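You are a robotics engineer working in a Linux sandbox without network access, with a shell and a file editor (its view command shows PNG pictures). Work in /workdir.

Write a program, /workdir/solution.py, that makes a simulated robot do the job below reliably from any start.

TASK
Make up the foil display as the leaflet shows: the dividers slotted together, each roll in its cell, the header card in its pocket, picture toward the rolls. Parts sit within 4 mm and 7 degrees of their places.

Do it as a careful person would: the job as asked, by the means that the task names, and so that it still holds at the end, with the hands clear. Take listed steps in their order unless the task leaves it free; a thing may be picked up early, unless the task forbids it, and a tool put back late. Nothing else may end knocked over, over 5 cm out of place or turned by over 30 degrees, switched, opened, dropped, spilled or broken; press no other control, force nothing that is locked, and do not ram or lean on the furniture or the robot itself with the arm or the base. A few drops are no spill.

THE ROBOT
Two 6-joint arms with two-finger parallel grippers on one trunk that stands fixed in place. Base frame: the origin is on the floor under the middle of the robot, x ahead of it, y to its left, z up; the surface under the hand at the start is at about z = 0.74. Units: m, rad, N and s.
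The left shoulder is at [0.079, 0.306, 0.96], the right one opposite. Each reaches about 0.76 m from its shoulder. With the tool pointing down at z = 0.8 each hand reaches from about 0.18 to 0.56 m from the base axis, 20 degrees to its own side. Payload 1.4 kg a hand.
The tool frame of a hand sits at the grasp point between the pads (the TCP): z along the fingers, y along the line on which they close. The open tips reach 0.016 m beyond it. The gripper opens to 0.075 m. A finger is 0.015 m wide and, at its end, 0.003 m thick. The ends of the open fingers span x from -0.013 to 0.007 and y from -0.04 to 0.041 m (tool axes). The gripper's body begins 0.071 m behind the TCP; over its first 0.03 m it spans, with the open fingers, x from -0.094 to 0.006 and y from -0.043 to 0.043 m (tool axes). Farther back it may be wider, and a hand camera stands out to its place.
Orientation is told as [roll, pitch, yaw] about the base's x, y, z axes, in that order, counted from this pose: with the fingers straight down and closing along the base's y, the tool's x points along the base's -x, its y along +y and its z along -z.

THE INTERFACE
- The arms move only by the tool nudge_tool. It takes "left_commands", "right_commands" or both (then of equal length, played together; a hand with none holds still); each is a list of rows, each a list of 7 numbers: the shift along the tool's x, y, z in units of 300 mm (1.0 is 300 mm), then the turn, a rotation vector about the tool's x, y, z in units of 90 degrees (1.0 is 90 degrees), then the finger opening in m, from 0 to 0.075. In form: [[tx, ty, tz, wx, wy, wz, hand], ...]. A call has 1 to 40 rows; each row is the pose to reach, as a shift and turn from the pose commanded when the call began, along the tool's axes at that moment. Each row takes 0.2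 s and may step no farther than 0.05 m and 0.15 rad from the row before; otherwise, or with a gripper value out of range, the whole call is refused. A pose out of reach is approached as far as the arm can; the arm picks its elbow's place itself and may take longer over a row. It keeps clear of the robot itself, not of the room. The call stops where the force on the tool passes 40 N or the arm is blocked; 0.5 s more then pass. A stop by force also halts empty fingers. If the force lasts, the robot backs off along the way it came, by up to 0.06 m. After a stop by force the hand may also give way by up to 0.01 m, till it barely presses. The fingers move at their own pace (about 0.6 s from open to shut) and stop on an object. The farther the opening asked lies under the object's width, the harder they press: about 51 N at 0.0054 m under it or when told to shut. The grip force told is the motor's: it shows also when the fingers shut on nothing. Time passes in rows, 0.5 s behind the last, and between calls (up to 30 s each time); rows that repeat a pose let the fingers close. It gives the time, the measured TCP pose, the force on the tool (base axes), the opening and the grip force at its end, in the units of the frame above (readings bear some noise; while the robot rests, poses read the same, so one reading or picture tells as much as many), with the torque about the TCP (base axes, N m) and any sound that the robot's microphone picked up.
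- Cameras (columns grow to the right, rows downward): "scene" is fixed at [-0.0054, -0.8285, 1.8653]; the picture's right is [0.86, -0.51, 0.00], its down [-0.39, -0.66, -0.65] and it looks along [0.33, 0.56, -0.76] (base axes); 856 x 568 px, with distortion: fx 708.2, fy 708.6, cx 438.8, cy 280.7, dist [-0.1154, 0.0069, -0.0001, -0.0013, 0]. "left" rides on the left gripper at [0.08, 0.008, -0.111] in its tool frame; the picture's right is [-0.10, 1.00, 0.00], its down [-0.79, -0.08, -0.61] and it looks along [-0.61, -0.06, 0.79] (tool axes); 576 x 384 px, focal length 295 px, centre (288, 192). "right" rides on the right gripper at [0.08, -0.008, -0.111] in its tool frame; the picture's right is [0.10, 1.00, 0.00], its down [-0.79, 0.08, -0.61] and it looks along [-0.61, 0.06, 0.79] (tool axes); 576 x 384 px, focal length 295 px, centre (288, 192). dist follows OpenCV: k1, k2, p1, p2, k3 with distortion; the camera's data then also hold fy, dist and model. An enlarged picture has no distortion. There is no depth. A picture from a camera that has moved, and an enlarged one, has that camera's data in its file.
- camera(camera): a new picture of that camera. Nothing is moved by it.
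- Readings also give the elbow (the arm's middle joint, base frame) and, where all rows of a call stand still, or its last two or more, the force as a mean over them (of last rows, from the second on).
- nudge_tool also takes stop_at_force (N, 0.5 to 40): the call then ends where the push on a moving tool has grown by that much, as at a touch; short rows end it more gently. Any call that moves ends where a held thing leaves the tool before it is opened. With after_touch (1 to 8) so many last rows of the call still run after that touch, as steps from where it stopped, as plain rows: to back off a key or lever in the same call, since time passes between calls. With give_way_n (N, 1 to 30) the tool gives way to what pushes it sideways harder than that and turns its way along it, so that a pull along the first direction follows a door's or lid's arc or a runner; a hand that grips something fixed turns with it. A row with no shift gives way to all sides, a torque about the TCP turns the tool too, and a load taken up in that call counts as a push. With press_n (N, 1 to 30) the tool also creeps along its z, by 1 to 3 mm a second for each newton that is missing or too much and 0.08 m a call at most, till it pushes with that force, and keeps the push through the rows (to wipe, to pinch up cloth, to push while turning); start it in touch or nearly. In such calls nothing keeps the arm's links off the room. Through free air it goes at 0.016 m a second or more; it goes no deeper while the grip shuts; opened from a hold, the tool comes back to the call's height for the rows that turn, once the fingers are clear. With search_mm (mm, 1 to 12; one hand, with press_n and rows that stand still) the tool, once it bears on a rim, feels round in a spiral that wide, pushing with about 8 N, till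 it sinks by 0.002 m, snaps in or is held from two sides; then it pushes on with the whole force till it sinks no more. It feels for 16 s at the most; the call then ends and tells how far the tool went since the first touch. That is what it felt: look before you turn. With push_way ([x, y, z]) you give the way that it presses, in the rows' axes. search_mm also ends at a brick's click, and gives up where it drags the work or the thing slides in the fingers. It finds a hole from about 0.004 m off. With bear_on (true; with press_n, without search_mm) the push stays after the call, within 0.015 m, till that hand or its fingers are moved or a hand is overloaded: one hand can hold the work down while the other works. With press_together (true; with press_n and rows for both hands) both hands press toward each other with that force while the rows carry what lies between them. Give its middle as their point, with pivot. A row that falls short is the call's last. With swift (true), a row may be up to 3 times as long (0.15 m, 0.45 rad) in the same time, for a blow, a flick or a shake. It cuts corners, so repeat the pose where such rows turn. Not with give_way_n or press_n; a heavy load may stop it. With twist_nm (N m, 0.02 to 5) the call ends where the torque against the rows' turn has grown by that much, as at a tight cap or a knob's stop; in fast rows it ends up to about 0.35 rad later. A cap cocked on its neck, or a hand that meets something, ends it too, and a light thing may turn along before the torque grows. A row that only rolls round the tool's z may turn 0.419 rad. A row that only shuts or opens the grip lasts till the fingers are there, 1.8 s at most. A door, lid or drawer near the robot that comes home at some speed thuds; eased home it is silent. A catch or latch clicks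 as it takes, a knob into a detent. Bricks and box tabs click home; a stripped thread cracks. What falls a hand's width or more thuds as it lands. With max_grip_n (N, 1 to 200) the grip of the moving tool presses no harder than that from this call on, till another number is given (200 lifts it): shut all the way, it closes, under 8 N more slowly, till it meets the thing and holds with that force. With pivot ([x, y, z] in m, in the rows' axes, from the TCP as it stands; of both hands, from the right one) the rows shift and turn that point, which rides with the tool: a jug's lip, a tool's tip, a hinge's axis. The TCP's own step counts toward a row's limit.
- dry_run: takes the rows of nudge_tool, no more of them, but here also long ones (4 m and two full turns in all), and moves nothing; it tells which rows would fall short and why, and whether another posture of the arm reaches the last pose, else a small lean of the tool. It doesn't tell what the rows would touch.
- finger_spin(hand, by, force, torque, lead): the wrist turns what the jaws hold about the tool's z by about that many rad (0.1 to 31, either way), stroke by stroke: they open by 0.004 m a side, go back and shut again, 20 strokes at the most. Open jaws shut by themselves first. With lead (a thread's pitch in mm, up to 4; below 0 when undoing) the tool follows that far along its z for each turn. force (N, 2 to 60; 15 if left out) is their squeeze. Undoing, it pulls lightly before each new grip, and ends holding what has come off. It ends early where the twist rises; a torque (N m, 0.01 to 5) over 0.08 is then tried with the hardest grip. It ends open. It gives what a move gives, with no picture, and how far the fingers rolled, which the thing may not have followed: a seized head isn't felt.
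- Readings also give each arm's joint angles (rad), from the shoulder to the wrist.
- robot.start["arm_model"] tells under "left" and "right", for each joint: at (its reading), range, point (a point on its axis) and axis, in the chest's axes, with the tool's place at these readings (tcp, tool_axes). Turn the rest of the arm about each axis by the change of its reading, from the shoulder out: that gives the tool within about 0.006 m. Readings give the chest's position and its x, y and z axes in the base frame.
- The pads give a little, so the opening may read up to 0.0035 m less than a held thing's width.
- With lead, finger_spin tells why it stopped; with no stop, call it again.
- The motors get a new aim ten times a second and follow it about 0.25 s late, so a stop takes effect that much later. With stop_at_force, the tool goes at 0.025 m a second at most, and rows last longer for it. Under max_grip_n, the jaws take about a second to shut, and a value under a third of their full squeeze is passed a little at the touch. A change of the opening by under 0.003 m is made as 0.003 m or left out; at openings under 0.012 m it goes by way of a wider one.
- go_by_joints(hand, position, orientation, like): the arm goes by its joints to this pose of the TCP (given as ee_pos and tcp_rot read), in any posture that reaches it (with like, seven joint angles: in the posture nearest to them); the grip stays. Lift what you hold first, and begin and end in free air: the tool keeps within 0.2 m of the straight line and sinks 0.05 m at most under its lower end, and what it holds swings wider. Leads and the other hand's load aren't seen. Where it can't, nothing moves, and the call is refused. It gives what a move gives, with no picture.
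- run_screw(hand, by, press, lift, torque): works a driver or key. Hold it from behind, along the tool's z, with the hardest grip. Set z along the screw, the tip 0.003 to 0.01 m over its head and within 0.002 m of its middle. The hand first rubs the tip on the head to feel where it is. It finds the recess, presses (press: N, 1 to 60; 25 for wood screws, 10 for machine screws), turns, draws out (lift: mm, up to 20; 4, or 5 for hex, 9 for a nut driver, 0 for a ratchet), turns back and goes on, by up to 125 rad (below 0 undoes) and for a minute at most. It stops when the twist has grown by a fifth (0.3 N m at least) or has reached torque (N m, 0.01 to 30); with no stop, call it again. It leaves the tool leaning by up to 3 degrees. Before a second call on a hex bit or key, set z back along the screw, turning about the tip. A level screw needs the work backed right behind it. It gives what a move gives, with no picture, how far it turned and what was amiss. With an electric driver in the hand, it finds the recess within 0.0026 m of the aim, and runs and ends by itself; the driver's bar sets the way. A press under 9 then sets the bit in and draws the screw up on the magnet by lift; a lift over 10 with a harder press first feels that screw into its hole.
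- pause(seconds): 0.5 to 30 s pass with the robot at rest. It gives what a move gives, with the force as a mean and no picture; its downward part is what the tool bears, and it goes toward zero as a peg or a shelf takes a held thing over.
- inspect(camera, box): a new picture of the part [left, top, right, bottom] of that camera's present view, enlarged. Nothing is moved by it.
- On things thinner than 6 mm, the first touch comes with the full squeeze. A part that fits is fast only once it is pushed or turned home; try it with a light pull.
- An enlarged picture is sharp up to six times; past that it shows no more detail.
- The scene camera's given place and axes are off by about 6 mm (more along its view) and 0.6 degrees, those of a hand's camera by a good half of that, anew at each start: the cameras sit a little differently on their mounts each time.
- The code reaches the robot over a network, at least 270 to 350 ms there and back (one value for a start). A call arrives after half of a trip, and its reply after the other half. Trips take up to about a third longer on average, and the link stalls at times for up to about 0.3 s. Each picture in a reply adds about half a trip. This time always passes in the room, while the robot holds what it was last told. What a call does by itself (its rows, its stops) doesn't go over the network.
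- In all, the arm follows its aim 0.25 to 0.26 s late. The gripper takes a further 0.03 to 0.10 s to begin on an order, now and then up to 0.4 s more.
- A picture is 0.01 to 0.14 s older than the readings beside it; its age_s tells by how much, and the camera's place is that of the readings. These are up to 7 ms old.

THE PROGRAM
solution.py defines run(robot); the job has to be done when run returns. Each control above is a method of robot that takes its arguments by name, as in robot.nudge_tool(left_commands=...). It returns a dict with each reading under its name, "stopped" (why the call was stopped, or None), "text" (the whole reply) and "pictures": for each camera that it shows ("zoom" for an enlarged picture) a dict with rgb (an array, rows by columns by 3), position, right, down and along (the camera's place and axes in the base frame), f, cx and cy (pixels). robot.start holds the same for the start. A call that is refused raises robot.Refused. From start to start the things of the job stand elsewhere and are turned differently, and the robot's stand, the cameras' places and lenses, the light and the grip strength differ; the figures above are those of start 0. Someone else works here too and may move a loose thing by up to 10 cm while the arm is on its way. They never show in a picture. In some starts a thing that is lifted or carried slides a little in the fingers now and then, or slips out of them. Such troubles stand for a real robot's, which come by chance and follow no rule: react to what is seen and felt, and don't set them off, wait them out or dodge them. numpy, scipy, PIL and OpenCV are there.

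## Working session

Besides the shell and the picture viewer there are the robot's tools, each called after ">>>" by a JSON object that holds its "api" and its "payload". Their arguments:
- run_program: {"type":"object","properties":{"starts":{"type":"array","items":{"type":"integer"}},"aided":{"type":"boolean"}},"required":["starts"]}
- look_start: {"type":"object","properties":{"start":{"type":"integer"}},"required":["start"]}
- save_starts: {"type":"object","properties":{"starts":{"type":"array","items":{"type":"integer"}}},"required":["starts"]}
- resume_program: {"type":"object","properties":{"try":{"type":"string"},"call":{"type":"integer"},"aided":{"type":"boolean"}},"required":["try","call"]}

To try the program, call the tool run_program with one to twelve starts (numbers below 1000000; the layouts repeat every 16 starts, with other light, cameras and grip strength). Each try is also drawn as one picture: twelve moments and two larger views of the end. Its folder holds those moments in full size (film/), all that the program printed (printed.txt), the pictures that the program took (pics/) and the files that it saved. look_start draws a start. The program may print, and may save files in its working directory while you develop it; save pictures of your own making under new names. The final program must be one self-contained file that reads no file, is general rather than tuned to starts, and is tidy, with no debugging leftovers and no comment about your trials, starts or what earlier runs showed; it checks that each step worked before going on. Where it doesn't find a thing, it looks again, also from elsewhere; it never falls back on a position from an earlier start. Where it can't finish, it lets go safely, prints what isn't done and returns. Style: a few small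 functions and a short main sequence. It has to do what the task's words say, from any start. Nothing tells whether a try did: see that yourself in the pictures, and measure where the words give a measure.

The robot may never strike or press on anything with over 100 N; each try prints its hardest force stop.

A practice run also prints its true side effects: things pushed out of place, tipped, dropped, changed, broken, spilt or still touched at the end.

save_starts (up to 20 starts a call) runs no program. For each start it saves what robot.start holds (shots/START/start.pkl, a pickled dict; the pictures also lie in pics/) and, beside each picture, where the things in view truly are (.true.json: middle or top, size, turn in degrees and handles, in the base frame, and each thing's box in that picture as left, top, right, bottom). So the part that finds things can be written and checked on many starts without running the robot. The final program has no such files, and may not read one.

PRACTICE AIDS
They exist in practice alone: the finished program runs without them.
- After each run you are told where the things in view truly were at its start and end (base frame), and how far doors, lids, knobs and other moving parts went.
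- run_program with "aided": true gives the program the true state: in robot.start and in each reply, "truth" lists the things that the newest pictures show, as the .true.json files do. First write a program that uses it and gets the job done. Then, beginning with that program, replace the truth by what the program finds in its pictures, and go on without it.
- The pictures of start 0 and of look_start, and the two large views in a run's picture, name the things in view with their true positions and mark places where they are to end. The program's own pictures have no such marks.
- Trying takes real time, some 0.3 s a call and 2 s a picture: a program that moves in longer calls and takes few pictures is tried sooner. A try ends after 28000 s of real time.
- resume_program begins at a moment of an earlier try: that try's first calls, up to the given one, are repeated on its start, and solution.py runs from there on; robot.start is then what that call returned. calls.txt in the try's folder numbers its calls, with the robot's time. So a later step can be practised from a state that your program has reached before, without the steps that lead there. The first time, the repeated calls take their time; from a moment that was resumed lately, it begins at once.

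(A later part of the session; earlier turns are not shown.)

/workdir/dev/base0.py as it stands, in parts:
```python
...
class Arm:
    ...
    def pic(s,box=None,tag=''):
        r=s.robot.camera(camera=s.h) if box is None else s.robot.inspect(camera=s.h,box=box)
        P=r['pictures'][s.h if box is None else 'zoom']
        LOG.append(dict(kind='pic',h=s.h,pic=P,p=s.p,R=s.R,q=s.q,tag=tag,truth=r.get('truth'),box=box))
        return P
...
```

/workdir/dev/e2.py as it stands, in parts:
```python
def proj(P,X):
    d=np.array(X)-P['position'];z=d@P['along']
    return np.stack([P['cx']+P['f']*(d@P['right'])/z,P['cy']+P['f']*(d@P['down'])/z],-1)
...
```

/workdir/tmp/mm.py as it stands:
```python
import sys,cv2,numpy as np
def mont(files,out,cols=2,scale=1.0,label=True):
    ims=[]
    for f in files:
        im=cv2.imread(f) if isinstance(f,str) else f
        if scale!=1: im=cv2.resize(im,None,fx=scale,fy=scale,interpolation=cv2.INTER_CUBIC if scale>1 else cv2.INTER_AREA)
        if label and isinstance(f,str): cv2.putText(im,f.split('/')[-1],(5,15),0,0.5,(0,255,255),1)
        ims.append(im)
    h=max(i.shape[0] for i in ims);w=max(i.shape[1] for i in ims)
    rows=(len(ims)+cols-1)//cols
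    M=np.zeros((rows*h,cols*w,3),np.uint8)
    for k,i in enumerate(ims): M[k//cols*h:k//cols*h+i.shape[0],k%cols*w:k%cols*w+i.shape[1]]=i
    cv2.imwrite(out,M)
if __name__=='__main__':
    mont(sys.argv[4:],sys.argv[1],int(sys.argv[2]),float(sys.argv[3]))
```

View /workdir/tmp/a.png

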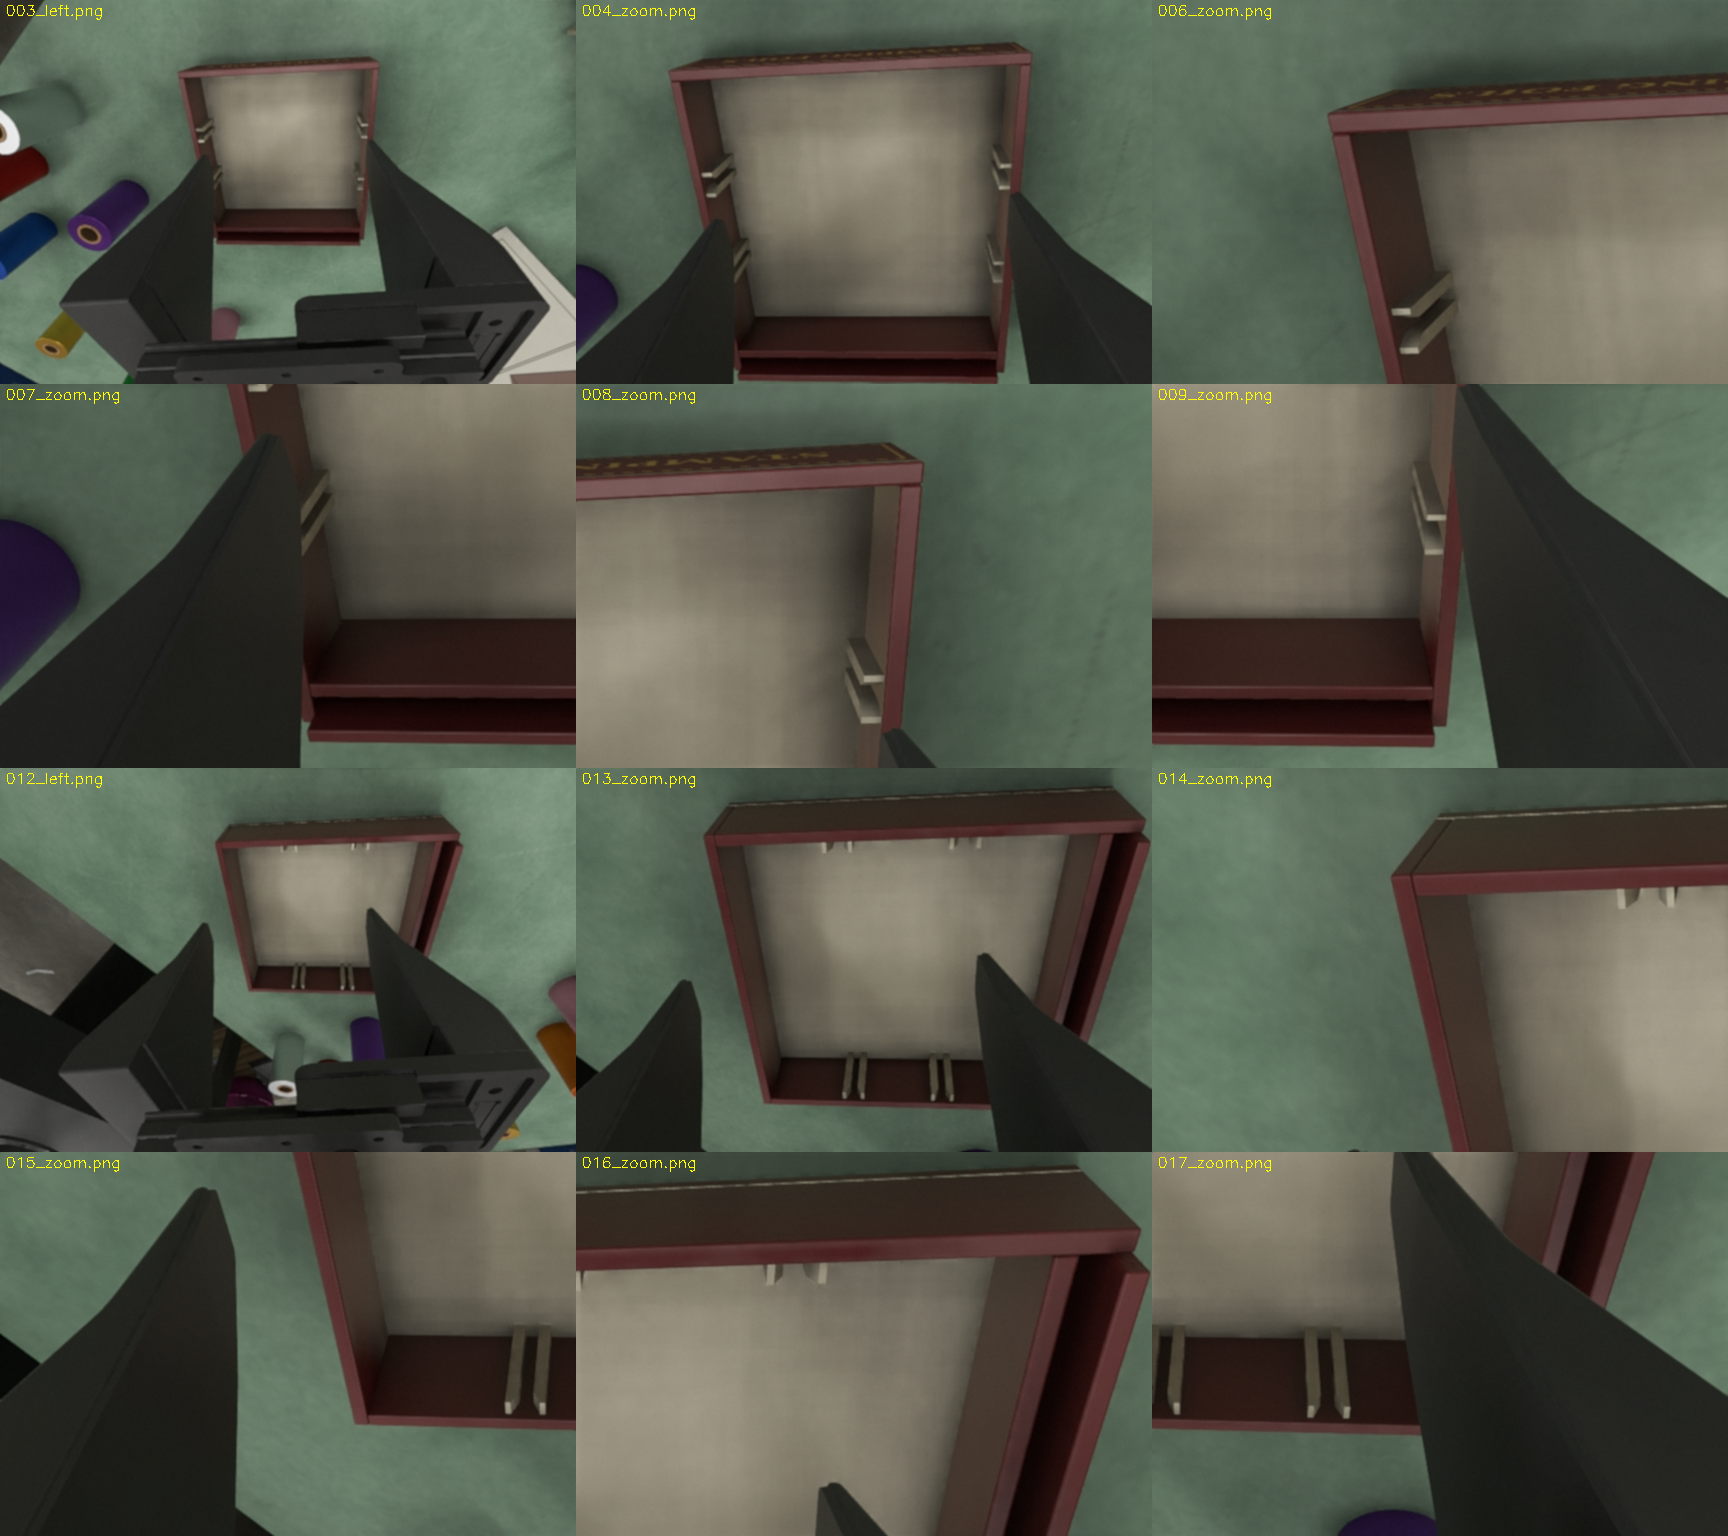

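View /workdir/tmp/b.png

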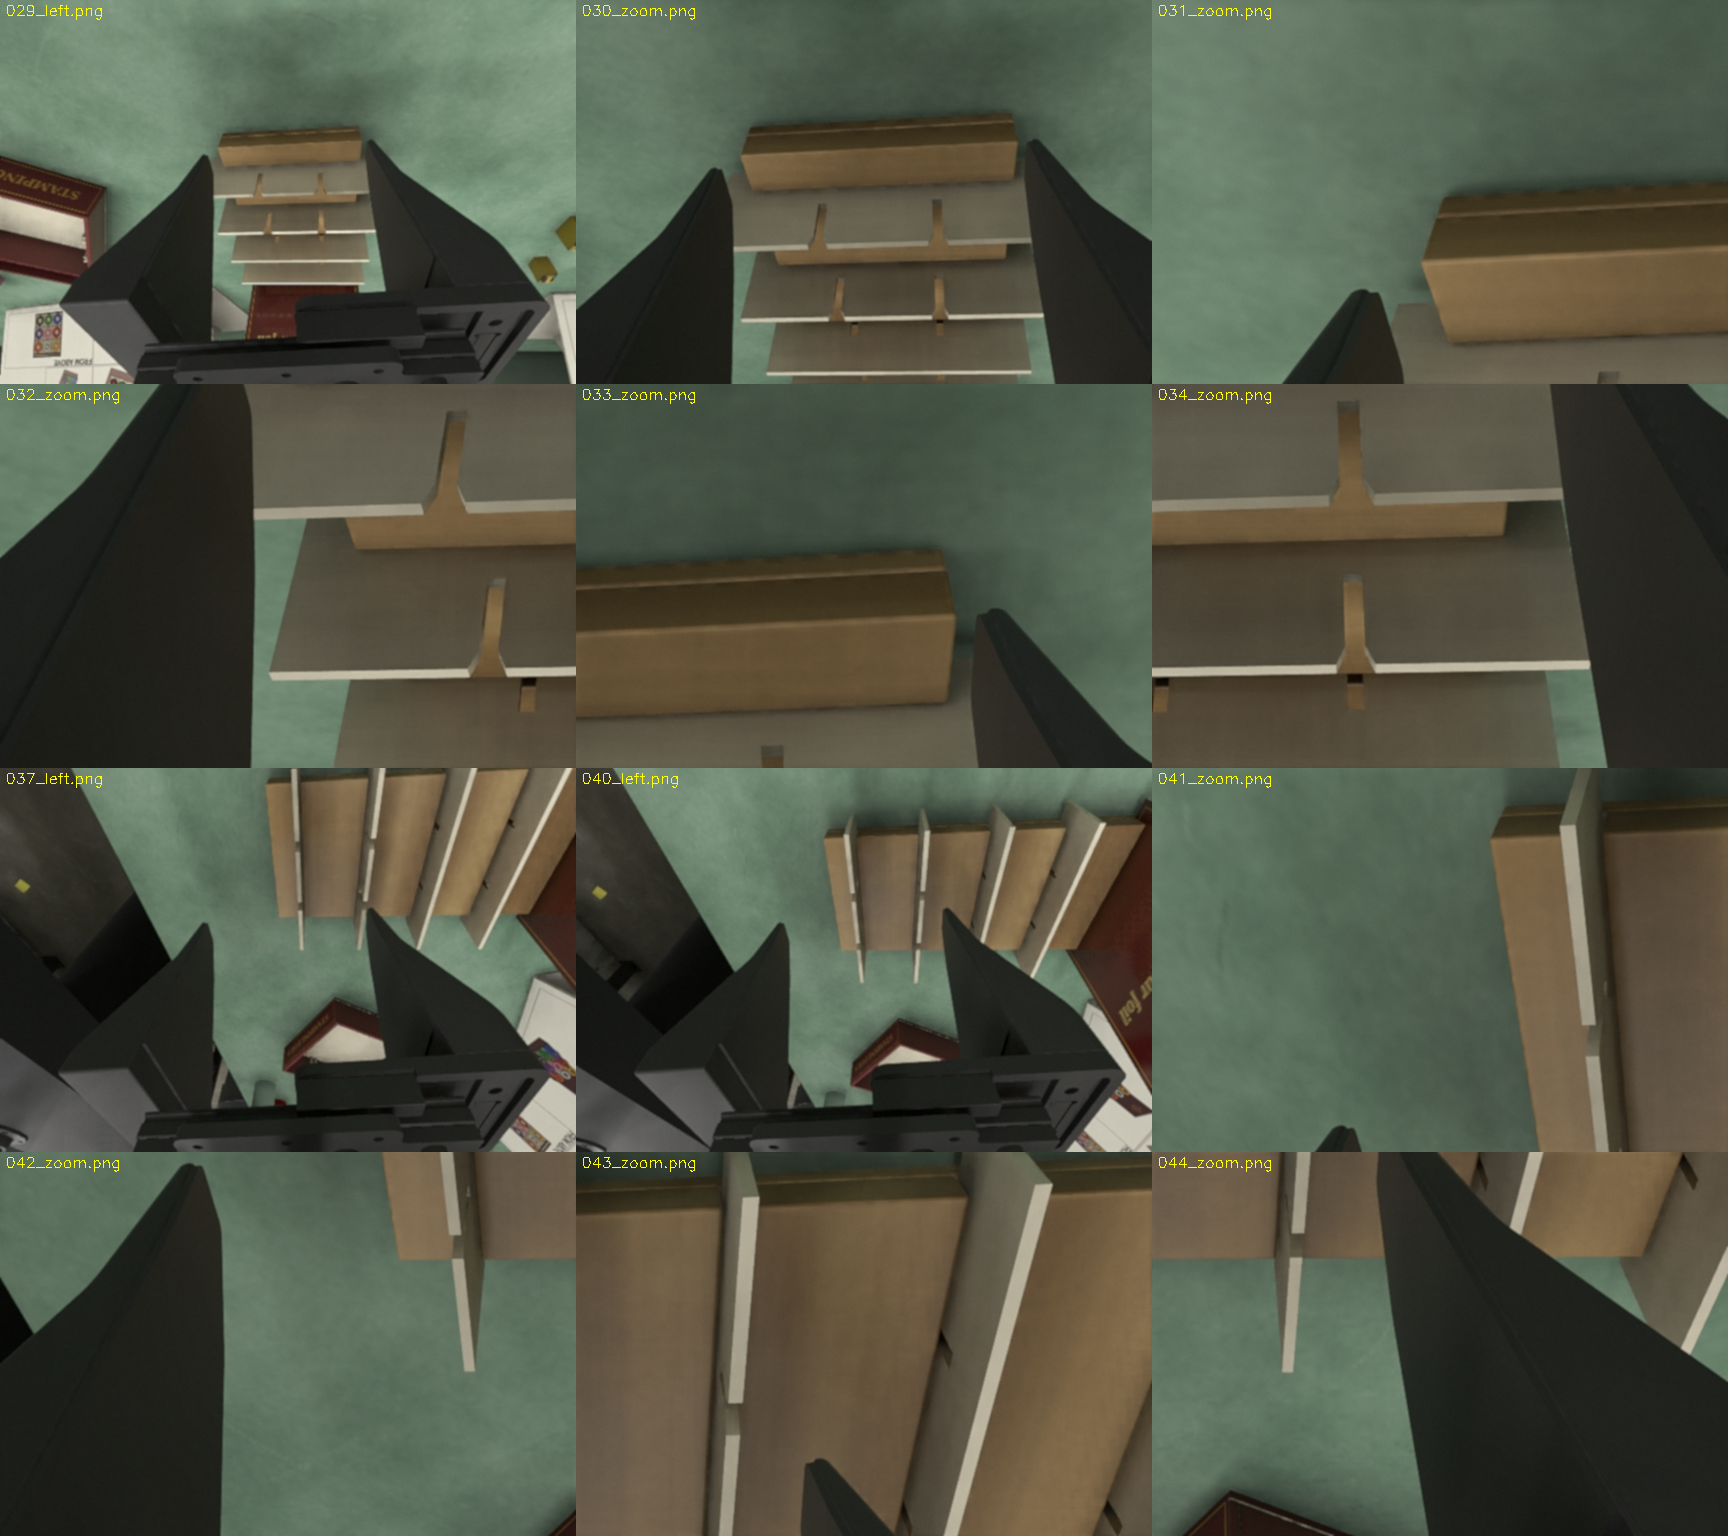

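```bash
cd /workdir; cat > dev/vis0.py <<'E'
import numpy as np, cv2, pickle
from scipy.spatial.transform import Rotation as Rot
def pose(R=np.eye(3),p=(0,0,0)):
    T=np.eye(4);T[:3,:3]=R;T[:3,3]=p;return T
def apply(T,X): return np.asarray(X)@T[:3,:3].T+T[:3,3]
inv=np.linalg.inv
def turn(v): return Rot.from_rotvec(v).as_matrix()
TINT={'table':((85,115,90),(85,115,90)),'maroon':((115,55,58),(60,32,30)),'cream':((170,160,140),(105,97,82)),'wood':((150,115,75),(75,60,32))}
NAMES=list(TINT);LOGC=np.log(np.array([TINT[n] for n in NAMES],float)+8)
class View:
    def __init__(s,pic,hand=None,opening=0.):
        s.rgb=pic['rgb'];s.f=pic['f'];s.c=np.array([pic['cx'],pic['cy']])-.5
        R=np.stack([pic['right'],pic['down'],pic['along']],1);U,_,V=np.linalg.svd(R)
        s.T=pose(U@V,pic['position'])
        s.log=np.log(cv2.GaussianBlur(s.rgb.astype(np.float32),(0,0),.8)+8)
        s.free=np.full(s.rgb.shape[:2],255,np.uint8)
        if hand:
            k=opening/.075
            for shut,wide in FINGERS:
                uv=np.array(shut)*(1-k)+np.array(wide)*k-[288,192]
                if hand=='right': uv[:,0]*=-1
                cv2.fillPoly(s.free,[np.int32(uv*s.f/294.9+s.c)],0)
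    def px(s,Xc): return s.f*Xc[...,:2]/Xc[...,2:]+s.c
    def rays(s,uv): return np.concatenate([(uv-s.c)/s.f,np.ones(uv.shape[:-1]+(1,))],-1)
    def at(s,im,uv): return cv2.remap(im,uv[...,0].astype(np.float32),uv[...,1].astype(np.float32),cv2.INTER_LINEAR)
FINGERS=[([(272,138),(296,138),(300,400),(110,400),(130,290),(180,272),(245,190)],[(196,144),(222,144),(224,400),(110,400),(48,300),(150,195),(172,172)]),
 ([(280,138),(303,138),(335,190),(400,275),(490,320),(490,400),(280,400)],[(358,130),(380,130),(430,185),(560,290),(560,310),(490,400),(378,400)]),
 ([(130,282),(400,280),(400,400),(130,400)],[(200,325),(285,325),(285,282),(480,275),(480,400),(130,400)][2:])]
class Model:
    def __init__(s,blocks,step=.004):
        B=np.array([b[1:] for b in blocks],float).reshape(-1,3,2);B.sort(2)
        s.lo,s.hi=B[:,:,0],B[:,:,1];s.mat=np.array([NAMES.index(b[0]) for b in blocks]);s.step=step
        P,D,I,W=[],[],[],[]
        for i,(lo,hi) in enumerate(zip(s.lo,s.hi)):
            for a in range(3):
                n=int(round((hi[a]-lo[a])/step))
                for k in range(4 if n else 0):
                    w=np.insert(np.tile([k%2,k//2],(n,1)).astype(float),a,(np.arange(n)+.5)/n,1)
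                    W.append(w);D.append(np.tile(np.eye(3)[a],(n,1)));I+=[i]*n
        s.W,s.D,s.I=np.vstack(W),np.vstack(D),np.array(I)
        s.P=s.lo[s.I]+s.W*(s.hi-s.lo)[s.I]
    def cast(s,o,d):
        d=np.where(np.abs(d)<1e-9,1e-9,d)[:,None]
        a,b=(s.lo-o)/d,(s.hi-o)/d
        near=np.minimum(a,b);t=near.max(2)
        t=np.where((t<np.maximum(a,b).min(2))&(t>0),t,np.inf)
        i=t.argmin(1);k=np.arange(len(i));t=t[k,i]
        return t,np.where(t<np.inf,s.mat[i],0),np.where(t<np.inf,near[k,i].argmax(1),2)
def edges(v,m,T,mixed=False):
    C=inv(v.T)@T;o=inv(C)[:3,3]
    X=apply(C,m.P);i=np.flatnonzero(X[:,2]>.03);uv=v.px(X[i])
    i=i[v.at(v.free,uv[None])[0]>250]
    if len(i): i=i[m.cast(o,m.P[i]-o)[0]>.998]
    uv=v.px(X[i]);t=v.px(X[i]+m.D[i]@C[:3,:3].T*1e-4)-uv
    ln=np.linalg.norm(t,axis=1,keepdims=True)
    n=t[:,::-1]*[1,-1]/(ln+1e-12)
    (ta,ma,fa),(tb,mb,fb)=[m.cast(o,v.rays(uv+g*1.2*n)@C[:3,:3]) for g in(-1,1)]
    dc=LOGC[mb,(fb!=2)*1]-LOGC[ma,(fa!=2)*1]
    ok=(np.abs(dc).sum(1)>0)&(ln[:,0]>.25e-4*v.f/X[i,2])
    if mixed: ok&=ma!=mb
    dc=dc[ok]
    return i[ok],uv[ok],n[ok],dc/np.linalg.norm(dc,axis=1,keepdims=True)
def match(v,uv,n,dc,reach):
    s=np.arange(-reach-2,reach+2.1,.5)
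    q=uv[:,None]+s[None,:,None]*n[:,None]
    pr=v.at(v.log,q)
    grey=dc.mean(1,keepdims=True)
    w=grey+2.5*(dc-grey);w/=np.linalg.norm(w,axis=1,keepdims=True)
    pr=(pr*w[:,None]).sum(2)
    fr=v.at(v.free,q)>250
    g=(pr[:,4:]-pr[:,:-4])*(fr[:,4:]&fr[:,:-4]);s=s[2:-2]
    peak=np.zeros_like(g);c=g[:,1:-1]
    peak[:,1:-1]=c*((c>=g[:,:-2])&(c>g[:,2:])&(g[:,:-2]!=0)&(g[:,2:]!=0))
    k=(np.minimum(peak,.35)*np.exp(-.5*(s/(.8*reach))**2)).argmax(1).clip(1,len(s)-2);j=np.arange(len(k))
    a,b,c=g[j,k-1],g[j,k],g[j,k+1]
    off=s[k]+.5*np.clip(.5*(a-c)/np.minimum(a-2*b+c,-1e-6),-1,1)
    return off,peak[j,k]>.06
def fit(views,m,T,reaches=(24,16,10,6,4,3,3),sig=(.03,.03,.03,.1,.1,.1)):
    T0=T;
    for reach in reaches:
        obs=[]
        for v in views:
            i,uv,n,dc=edges(v,m,T,reach>5)
            if len(i)==0: continue
            off,ok=match(v,uv,n,dc,reach)
            obs.append((v,i[ok],uv[ok]+n[ok]*off[ok,None],n[ok],len(i)))
        for it in range(6):
            J,r=[],[]
            for v,i,uv,n,_ in obs:
                C=inv(v.T)@T;X=apply(C,m.P[i])
                g=np.c_[n,-(n*X[:,:2]).sum(1)/X[:,2]]*v.f/X[:,2:]@C[:3,:3]
                J.append(np.c_[g,np.cross(m.P[i],g)]);r.append(((uv-v.px(X))*n).sum(1))
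            J,r=np.vstack(J),np.concatenate(r)
            sc=max(.6,reach*.5*.7**it)
            w=1/(1+(r/sc)**2)**2/max(1,sc)**2*.2
            E=inv(T)@T0;e=np.r_[E[:3,3],Rot.from_matrix(E[:3,:3]).as_rotvec()]
            L=np.diag(1/np.array(sig)**2)
            H=J.T@(J*w[:,None])+L
            d=np.linalg.solve(H,J.T@(w*r)+L@e)
            T=T@pose(turn(d[3:]),d[:3])
    return T,dict(q=(np.abs(r)<1.2).sum()/sum(o[4] for o in obs),n=len(r),sd=np.sqrt(np.diag(inv(H))),obs=obs,rms=np.median(np.abs(r)))
def draw(v,m,T,scale=1,im=None):
    if im is None: im=cv2.resize(v.rgb[:,:,::-1],None,fx=scale,fy=scale,interpolation=cv2.INTER_CUBIC)
    i,uv,n,dc=edges(v,m,T)
    if len(i)==0: return im
    off,ok=match(v,uv,n,dc,3)
    for p,o,k in zip(uv,off,ok):
        cv2.circle(im,tuple(np.int32(((p+.5)*scale-.5)*16)),16,(0,255,0) if k and abs(o)<1.2 else (255,0,255),-1,cv2.LINE_AA,4)
    return im
def box_blocks(p):
    W,F,B,t,H,HB,fl,xi,ti,tb,rib,rh,rx,rc,rg,rt=[p[k]/1000 for k in 'W F B t H HB fl xi ti tb rib rh rx rc rg rt'.split()]
    w=W/2
    o=[('maroon',-F,-F+t,-w,w,0,H),('maroon',-F+t,B-tb,w-t,w,0,H),('maroon',-F+t,B-tb,-w+t,-w,0,H),
       ('maroon',xi,xi+ti,-w+t,w-t,0,p['HI']/1000),('maroon',B-tb,B,-p['wb']/1000,p['wb']/1000,0,HB),('cream',-F+t,xi,-w+t,w-t,0,fl)]
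    for a in(-1,1):
        for b in(-1,1):
            for c in(-1,1):
                o.append(('cream',rc+a*rx+b*rg,rc+a*rx+b*(rg+rt),c*(w-t),c*(w-t-rib),fl,rh))
    return o
BOXP=dict(W=133,F=71,B=71,t=4,H=38,HB=44,HI=38,fl=3,xi=58,ti=3,tb=3,wb=63,rib=4,rh=30,rx=21.3,rc=-4.5,rg=1.8,rt=2)
E
cat > tmp/t1.py <<'E'
import sys;sys.path[:0]=['dev','tmp']
from vis0 import *
from mm import mont
np.set_printoptions(precision=2,suppress=True,linewidth=170)
log=pickle.load(open('runs/005_start6/log.pkl','rb'))
pics=[l for l in log if l['kind']=='pic']
m=Model(box_blocks(BOXP))
T0=pose(turn([0,0,np.radians(-34)]),[.436,.02,.74])
ims=[]
for g in range(3):
    V=[View(l['pic'],'left',.075) for l in pics[g*6:g*6+6]]
    T,info=fit(V[:1],m,T0)
    print(T[:3,3]*1e3,Rot.from_matrix(T[:3,:3]).as_euler('xyz',True),info['q'],info['n'],info['sd']*1e3)
    T,info=fit(V[1:],m,T,(10,6,4,3,3))
    print(T[:3,3]*1e3,Rot.from_matrix(T[:3,:3]).as_euler('xyz',True),info['q'],info['n'],info['sd']*1e3)
    im=draw(V[0],m,T0);im[V[0].free==0]//=2
    ims+=[im,draw(V[1],m,T),draw(V[5],m,T)]
mont(ims,'tmp/a.png',3)
E
python3 tmp/t1.py
```

```text
[448.     5.63 743.72] [  3.11 -11.54 -35.29] 0.6151960784313726 346 [ 0.37  0.38  0.7  12.25 10.07  4.92]
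[447.59   6.16 744.73] [  4.2  -10.57 -34.76] 0.4887039239001189 587 [0.13 0.14 0.28 3.93 3.37 1.38]
[449.63   6.12 745.39] [  3.    -4.05 -34.2 ] 0.5847107438016529 405 [ 0.22  0.34  0.5   6.04 11.43  4.18]
[449.82   6.34 746.46] [  3.06  -4.56 -34.13] 0.46123650637880276 739 [0.08 0.09 0.16 1.94 4.11 1.48]
[445.58   5.77 741.33] [  1.04  -5.22 -33.24] 0.5257731958762887 247 [ 0.65  1.09  1.48 13.06 12.79  6.21]
[445.67   6.09 743.2 ] [  1.84  -5.71 -33.71] 0.4570957095709571 476 [0.17 0.28 0.4  3.31 3.67 1.75]
```

View /workdir/tmp/a.png

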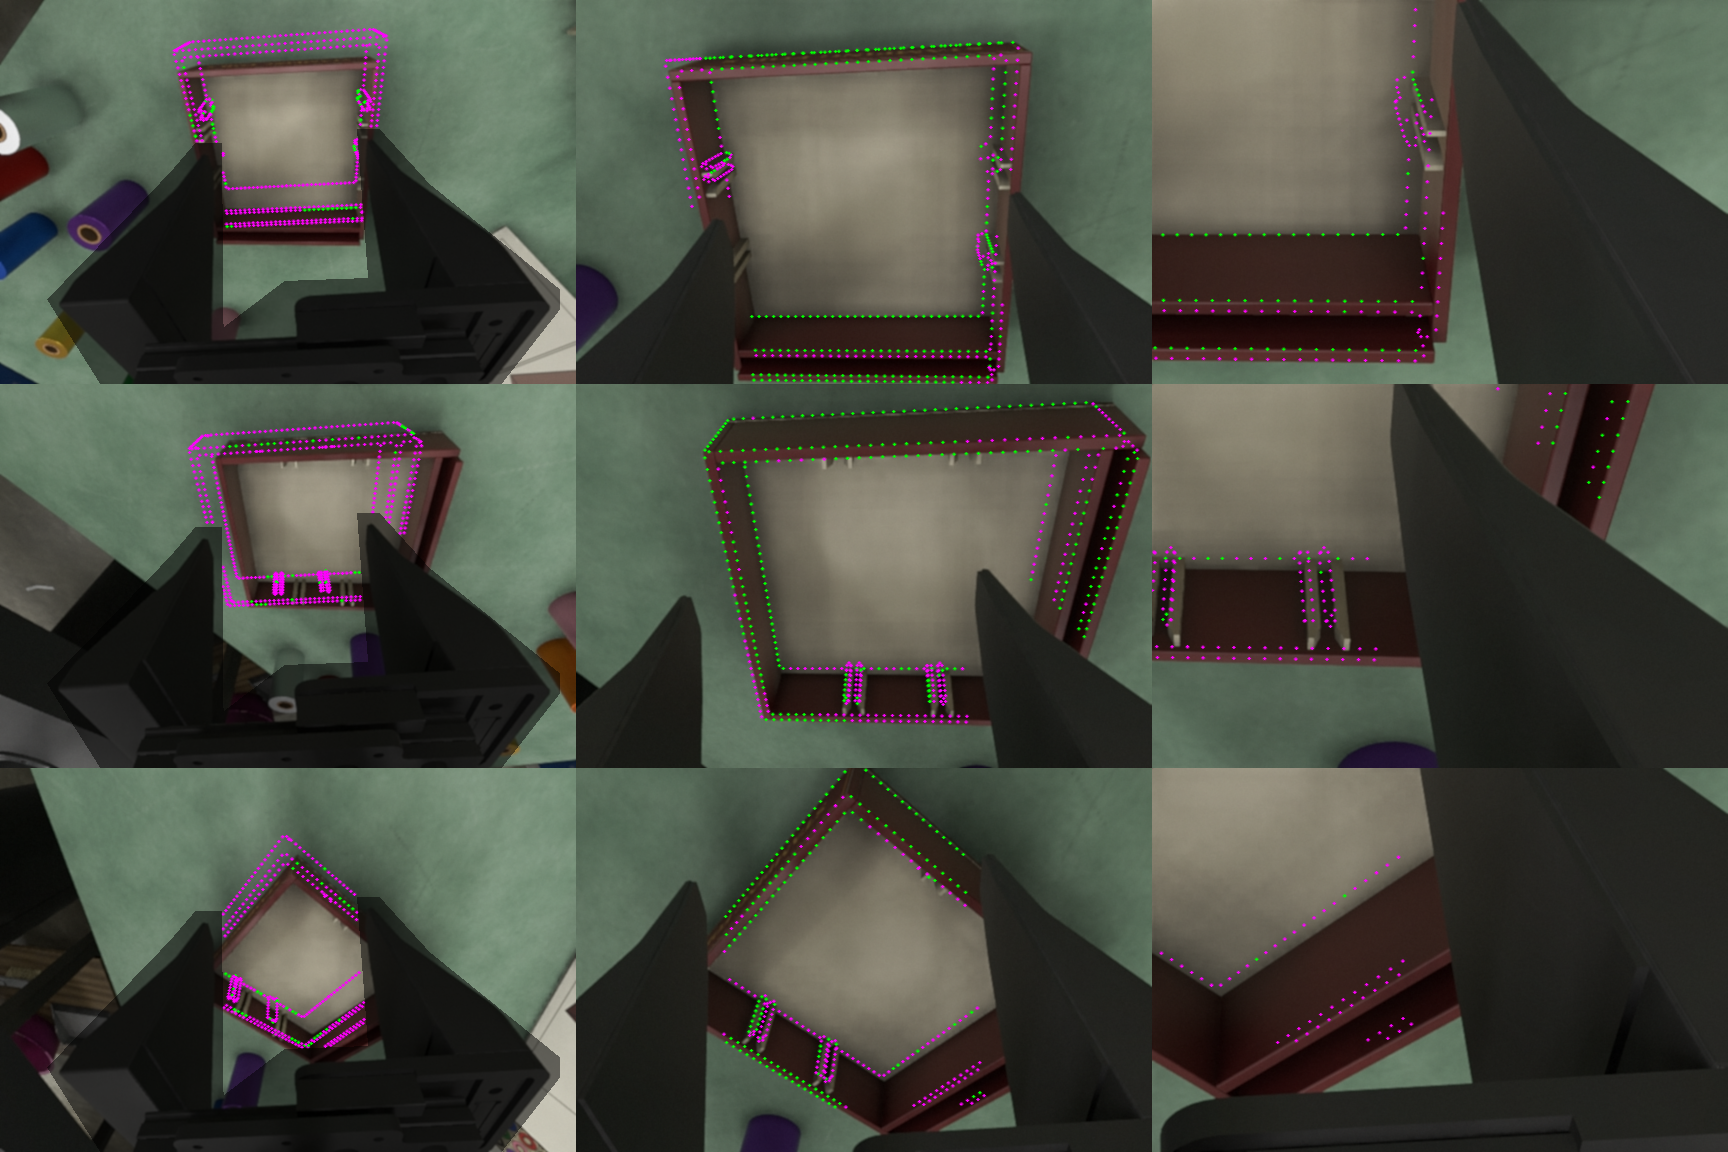

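```bash
cd /workdir; cat > tmp/t2.py <<'E'
import sys;sys.path[:0]=['dev','tmp']
from vis0 import *
import json
np.set_printoptions(precision=2,suppress=True,linewidth=170)
def load(f):
    d=json.load(open(f+'.json'));d['rgb']=cv2.imread(f+'.png')[:,:,::-1].copy();return d
v=View(load('runs/003_start13/pics/008_zoom'))
def on(uv,z):
    d=v.T[:3,:3]@v.rays(np.array(uv,float));o=v.T[:3,3];return o+d*(z-o[2])/d[2]
a,b=on((326,535),.74),on((686,387),.74);print(a*1e3,b*1e3,np.linalg.norm(a-b)*1e3)
x=(b-a)/np.linalg.norm(b-a);y=np.array([-x[1],x[0],0])
for H in(.028,.03,.032,.034,.036,.04,.044):
    print(H,[np.array([(on(uv,.74+H)-a)@x,(on(uv,.74+H)-a)@y])*1e3 for uv in((313,471),(688,324),(162,164),(170,147),(499,27),(184,184),(512,58))])
print([np.array([(on(uv,.743)-a)@x,(on(uv,.743)-a)@y])*1e3 for uv in((208,234),(518,120))])
E
python3 tmp/t2.py
```

```text
[495.28  85.13 740.  ] [431.41 -29.01 740.  ] 130.79476391915068
0.028 [array([0.76, 6.88]), array([133.97,   5.27]), array([ -0.09, 146.19]), array([  4.99, 152.09]), array([130.69, 152.09]), array([  3.75, 134.54]), array([128.89, 136.65])]
0.03 [array([0.44, 5.62]), array([133.33,   4.01]), array([ -0.41, 144.6 ]), array([  4.66, 150.48]), array([130.06, 150.48]), array([  3.42, 132.97]), array([128.27, 135.08])]
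0.032 [array([0.13, 4.36]), array([132.69,   2.75]), array([ -0.72, 143.  ]), array([  4.33, 148.87]), array([129.43, 148.87]), array([  3.09, 131.41]), array([127.64, 133.5 ])]
0.034 [array([-0.19,  3.1 ]), array([132.05,   1.49]), array([ -1.04, 141.4 ]), array([  4.  , 147.26]), array([128.79, 147.26]), array([  2.77, 129.84]), array([127.01, 131.93])]
0.036 [array([-0.51,  1.84]), array([131.41,   0.23]), array([ -1.36, 139.81]), array([  3.67, 145.65]), array([128.16, 145.64]), array([  2.44, 128.27]), array([126.39, 130.35])]
0.04 [array([-1.15, -0.69]), array([130.14,  -2.28]), array([ -1.99, 136.61]), array([  3.01, 142.43]), array([126.9 , 142.42]), array([  1.79, 125.13]), array([125.13, 127.21])]
0.044 [array([-1.79, -3.21]), array([128.86,  -4.8 ]), array([ -2.63, 133.42]), array([  2.35, 139.21]), array([125.64, 139.2 ]), array([  1.13, 121.99]), array([123.88, 124.06])]
[array([  7.74, 129.52]), array([126.63, 128.54])]
```

```bash
cd /workdir; cat >> dev/vis0.py <<'E'
def weights(dc):
    grey=dc.mean(1,keepdims=True)
    w=grey+2.5*(dc-grey);return w/np.linalg.norm(w,axis=1,keepdims=True)
def sweep(v,m,T,radius=40,turns=(0,),stride=2):
    soft=cv2.GaussianBlur(v.log,(0,0),stride*.8)
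    G=np.concatenate([cv2.Sobel(soft,-1,1,0),cv2.Sobel(soft,-1,0,1)],2)*(stride/4)*(v.free>0)[...,None]
    pad=radius+1;G=np.pad(G,((pad,pad),(pad,pad),(0,0)))
    best=(-1,T)
    for a in turns:
        Ta=T@pose(turn([0,0,a]))
        i,uv,n,dc=edges(v,m,Ta,True)
        if len(i)<20: continue
        w=weights(dc);w=np.c_[w*n[:,:1],w*n[:,1:]].astype(np.float32)
        S=0
        for (x,y),k in zip(np.int32(uv+1.5),w):
            S=S+np.clip(G[y:y+2*radius+1:stride,x:x+2*radius+1:stride]@k,-.05,.2)
        S=S/len(i)/.2
        y,x=np.unravel_index(S.argmax(),S.shape)
        if S[y,x]>best[0]:
            c=uv.mean(0);a0,a1=v.rays(c),v.rays(c+np.array([x,y])*stride-radius)
            z=apply(inv(v.T)@Ta,m.P[i]).mean(0)[2]
            best=(S[y,x],pose(p=v.T[:3,:3]@(a1/np.linalg.norm(a1)-a0/np.linalg.norm(a0))*z*np.linalg.norm(a0))@Ta)
    return best
E
cat > tmp/t1.py <<'E'
import sys;sys.path[:0]=['dev','tmp']
from vis0 import *
from mm import mont
from scipy.optimize import least_squares
import json
np.set_printoptions(precision=2,suppress=True,linewidth=170)
def load(f):
    d=json.load(open(f+'.json'));d['rgb']=cv2.imread(f+'.png')[:,:,::-1].copy();return d
log=pickle.load(open('runs/005_start6/log.pkl','rb'))
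pics=[l for l in log if l['kind']=='pic']
p=dict(BOXP,H=36,HI=36,xi=56,rc=-4.5)
m=Model(box_blocks(p))
T0=pose(turn([0,0,np.radians(-34)]),[.436,.02,.74])
G=[];Ts=[]
for g in range(3):
    V=[View(l['pic'],'left',.075) for l in pics[g*6:g*6+6]]
    s,T=sweep(V[0],m,T0,turns=np.radians([-4,-2,0,2,4]))
    T,info=fit(V[:1],m,T,(6,4,3,3),sig=(.01,.01,.01,.02,.02,.05))
    print(s,T[:3,3]*1e3,Rot.from_matrix(T[:3,:3]).as_euler('xyz',True),info['q'],info['n'],info['sd']*1e3)
    G.append(V);Ts.append(T)
v=View(load('runs/003_start13/pics/008_zoom'))
s,T=sweep(v,m,pose(turn([0,0,np.radians(-29)]),[.513,-.01,.74]),radius=80)
T,info=fit([v],m,T,(10,6,4,3,3),sig=(.01,.01,.01,.01,.01,.05));G.append([v]);Ts.append(T)
keys=[k for k in p if k not in('W',)]
def bundle(G,Ts,p,keys,blocks,reaches):
  for reach in reaches:
    m=Model(blocks(p),.002);obs=[]
    for g,(V,T) in enumerate(zip(G,Ts)):
        for v in V:
            i,uv,n,dc=edges(v,m,T)
            if len(i)==0: continue
            off,ok=match(v,uv,n,dc,max(2,int(reach*v.f/ (np.linalg.norm(v.T[:3,3]-T[:3,3])*1000))))
            obs.append((g,v,i[ok],uv[ok]+n[ok]*off[ok,None],n[ok]))
    x0=np.r_[[p[k] for k in keys],np.zeros(6*len(G))]
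    def unpack(x):
        q=dict(p);q.update(zip(keys,x));d=x[len(keys):].reshape(-1,6)
        return q,[T@pose(turn(e[3:]/100),e[:3]/1000) for T,e in zip(Ts,d)]
    def res(x):
        q,TT=unpack(x);B=np.array([b[1:] for b in blocks(q)],float).reshape(-1,3,2);B.sort(2)
        P=B[m.I,:,0]+m.W*(B[m.I,:,1]-B[m.I,:,0])
        return np.concatenate([((uv-v.px(apply(inv(v.T)@TT[g],P[i])))*n).sum(1) for g,v,i,uv,n in obs]+[(x-x0)*.3])
    o=least_squares(res,x0,loss='cauchy',f_scale=max(.5,reach*.7),max_nfev=15)
    p,Ts=unpack(o.x)
    print(reach,np.median(abs(o.fun)),{k:round(float(x),2) for k,x in p.items()})
  return p,Ts
p,Ts=bundle(G,Ts,p,keys,box_blocks,(3,3,2,2,1.5,1,1,.7,.7))
for T in Ts: print(T[:3,3]*1e3,Rot.from_matrix(T[:3,:3]).as_euler('xyz',True))
m=Model(box_blocks(p),.002)
mont([draw(G[0][1],m,Ts[0],1.48),draw(G[1][1],m,Ts[1],1.48),draw(G[1][4],m,Ts[1],1.48),draw(G[3][0],m,Ts[3])],'tmp/a.png',2)
E
time python3 tmp/t1.py
```

```text
0.6748525 [448.11   8.25 743.33] [ -0.1   -0.4  -34.85] 0.33111111111111113 296 [ 0.35  0.38  0.7  13.05 10.62  5.41]
0.77172905 [448.19   3.25 743.1 ] [  0.9   -0.23 -35.34] 0.45081967213114754 392 [ 0.37  0.59  0.86  7.68 16.    6.49]
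0.67915684 [444.11   7.43 745.51] [  0.39   0.18 -34.27] 0.4395973154362416 221 [ 0.67  0.98  1.51 11.47 11.46  6.4 ]
3 0.8140915679292846 {'W': 133.0, 'F': 70.98, 'B': 71.77, 't': 3.59, 'H': 39.84, 'HB': 47.55, 'HI': 42.34, 'fl': 6.36, 'xi': 58.62, 'ti': -1.76, 'tb': 3.55, 'wb': 63.23, 'rib': 2.31, 'rh': 31.17, 'rx': 22.02, 'rc': -2.62, 'rg': 1.64, 'rt': 3.52}
3 0.7283101060842216 {'W': 133.0, 'F': 70.83, 'B': 72.45, 't': 3.59, 'H': 39.72, 'HB': 48.12, 'HI': 47.98, 'fl': 6.27, 'xi': 55.52, 'ti': -1.31, 'tb': 3.62, 'wb': 63.15, 'rib': 1.66, 'rh': 30.18, 'rx': 22.06, 'rc': -2.12, 'rg': 1.75, 'rt': 3.73}
2 0.6434942186109506 {'W': 133.0, 'F': 70.71, 'B': 72.38, 't': 3.59, 'H': 39.68, 'HB': 48.88, 'HI': 49.75, 'fl': 6.26, 'xi': 54.26, 'ti': -1.16, 'tb': 3.61, 'wb': 63.08, 'rib': 1.25, 'rh': 30.01, 'rx': 22.08, 'rc': -1.93, 'rg': 1.72, 'rt': 3.85}
2 0.6291877898935438 {'W': 133.0, 'F': 70.65, 'B': 72.24, 't': 3.59, 'H': 39.95, 'HB': 49.75, 'HI': 50.41, 'fl': 6.53, 'xi': 54.26, 'ti': -1.19, 'tb': 3.5, 'wb': 63.18, 'rib': 1.01, 'rh': 30.43, 'rx': 22.13, 'rc': -1.84, 'rg': 1.7, 'rt': 3.91}
1.5 0.588681381464254 {'W': 133.0, 'F': 70.65, 'B': 72.24, 't': 3.58, 'H': 40.36, 'HB': 50.48, 'HI': 50.63, 'fl': 6.87, 'xi': 54.44, 'ti': -1.18, 'tb': 3.56, 'wb': 63.2, 'rib': 1.03, 'rh': 30.86, 'rx': 22.15, 'rc': -1.82, 'rg': 1.69, 'rt': 3.96}
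1 0.5147727017395621 {'W': 133.0, 'F': 70.6, 'B': 72.15, 't': 3.57, 'H': 40.42, 'HB': 51.06, 'HI': 50.65, 'fl': 6.87, 'xi': 54.51, 'ti': -1.2, 'tb': 3.85, 'wb': 63.28, 'rib': 1.1, 'rh': 31.16, 'rx': 22.17, 'rc': -1.8, 'rg': 1.67, 'rt': 4.01}
1 0.49767535299864646 {'W': 133.0, 'F': 70.57, 'B': 71.56, 't': 3.55, 'H': 40.05, 'HB': 51.53, 'HI': 49.53, 'fl': 6.61, 'xi': 55.02, 'ti': -1.24, 'tb': 3.93, 'wb': 63.55, 'rib': 1.22, 'rh': 31.05, 'rx': 22.14, 'rc': -1.9, 'rg': 1.67, 'rt': 3.99}
0.7 0.4586811638840619 {'W': 133.0, 'F': 70.6, 'B': 70.72, 't': 3.56, 'H': 39.63, 'HB': 52.1, 'HI': 48.17, 'fl': 6.25, 'xi': 55.73, 'ti': -1.22, 'tb': 3.96, 'wb': 63.42, 'rib': 1.26, 'rh': 30.7, 'rx': 22.12, 'rc': -2.01, 'rg': 1.64, 'rt': 4.02}
0.7 0.4525427171871964 {'W': 133.0, 'F': 70.69, 'B': 70.41, 't': 3.56, 'H': 39.44, 'HB': 52.07, 'HI': 46.29, 'fl': 6.1, 'xi': 57.02, 'ti': -1.24, 'tb': 3.98, 'wb': 63.2, 'rib': 1.29, 'rh': 30.6, 'rx': 22.1, 'rc': -2.15, 'rg': 1.64, 'rt': 4.01}
[449.13   9.75 741.4 ] [  4.17  -0.17 -33.99]
[448.35   4.08 742.78] [  1.22  -6.24 -33.81]
[446.14   3.92 739.97] [  1.56  -3.8  -35.08]
[525.77  -7.86 729.62] [  0.26   1.3  -28.98]
real	0m6.815s
user	0m12.382s
sys	0m0.144s
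```

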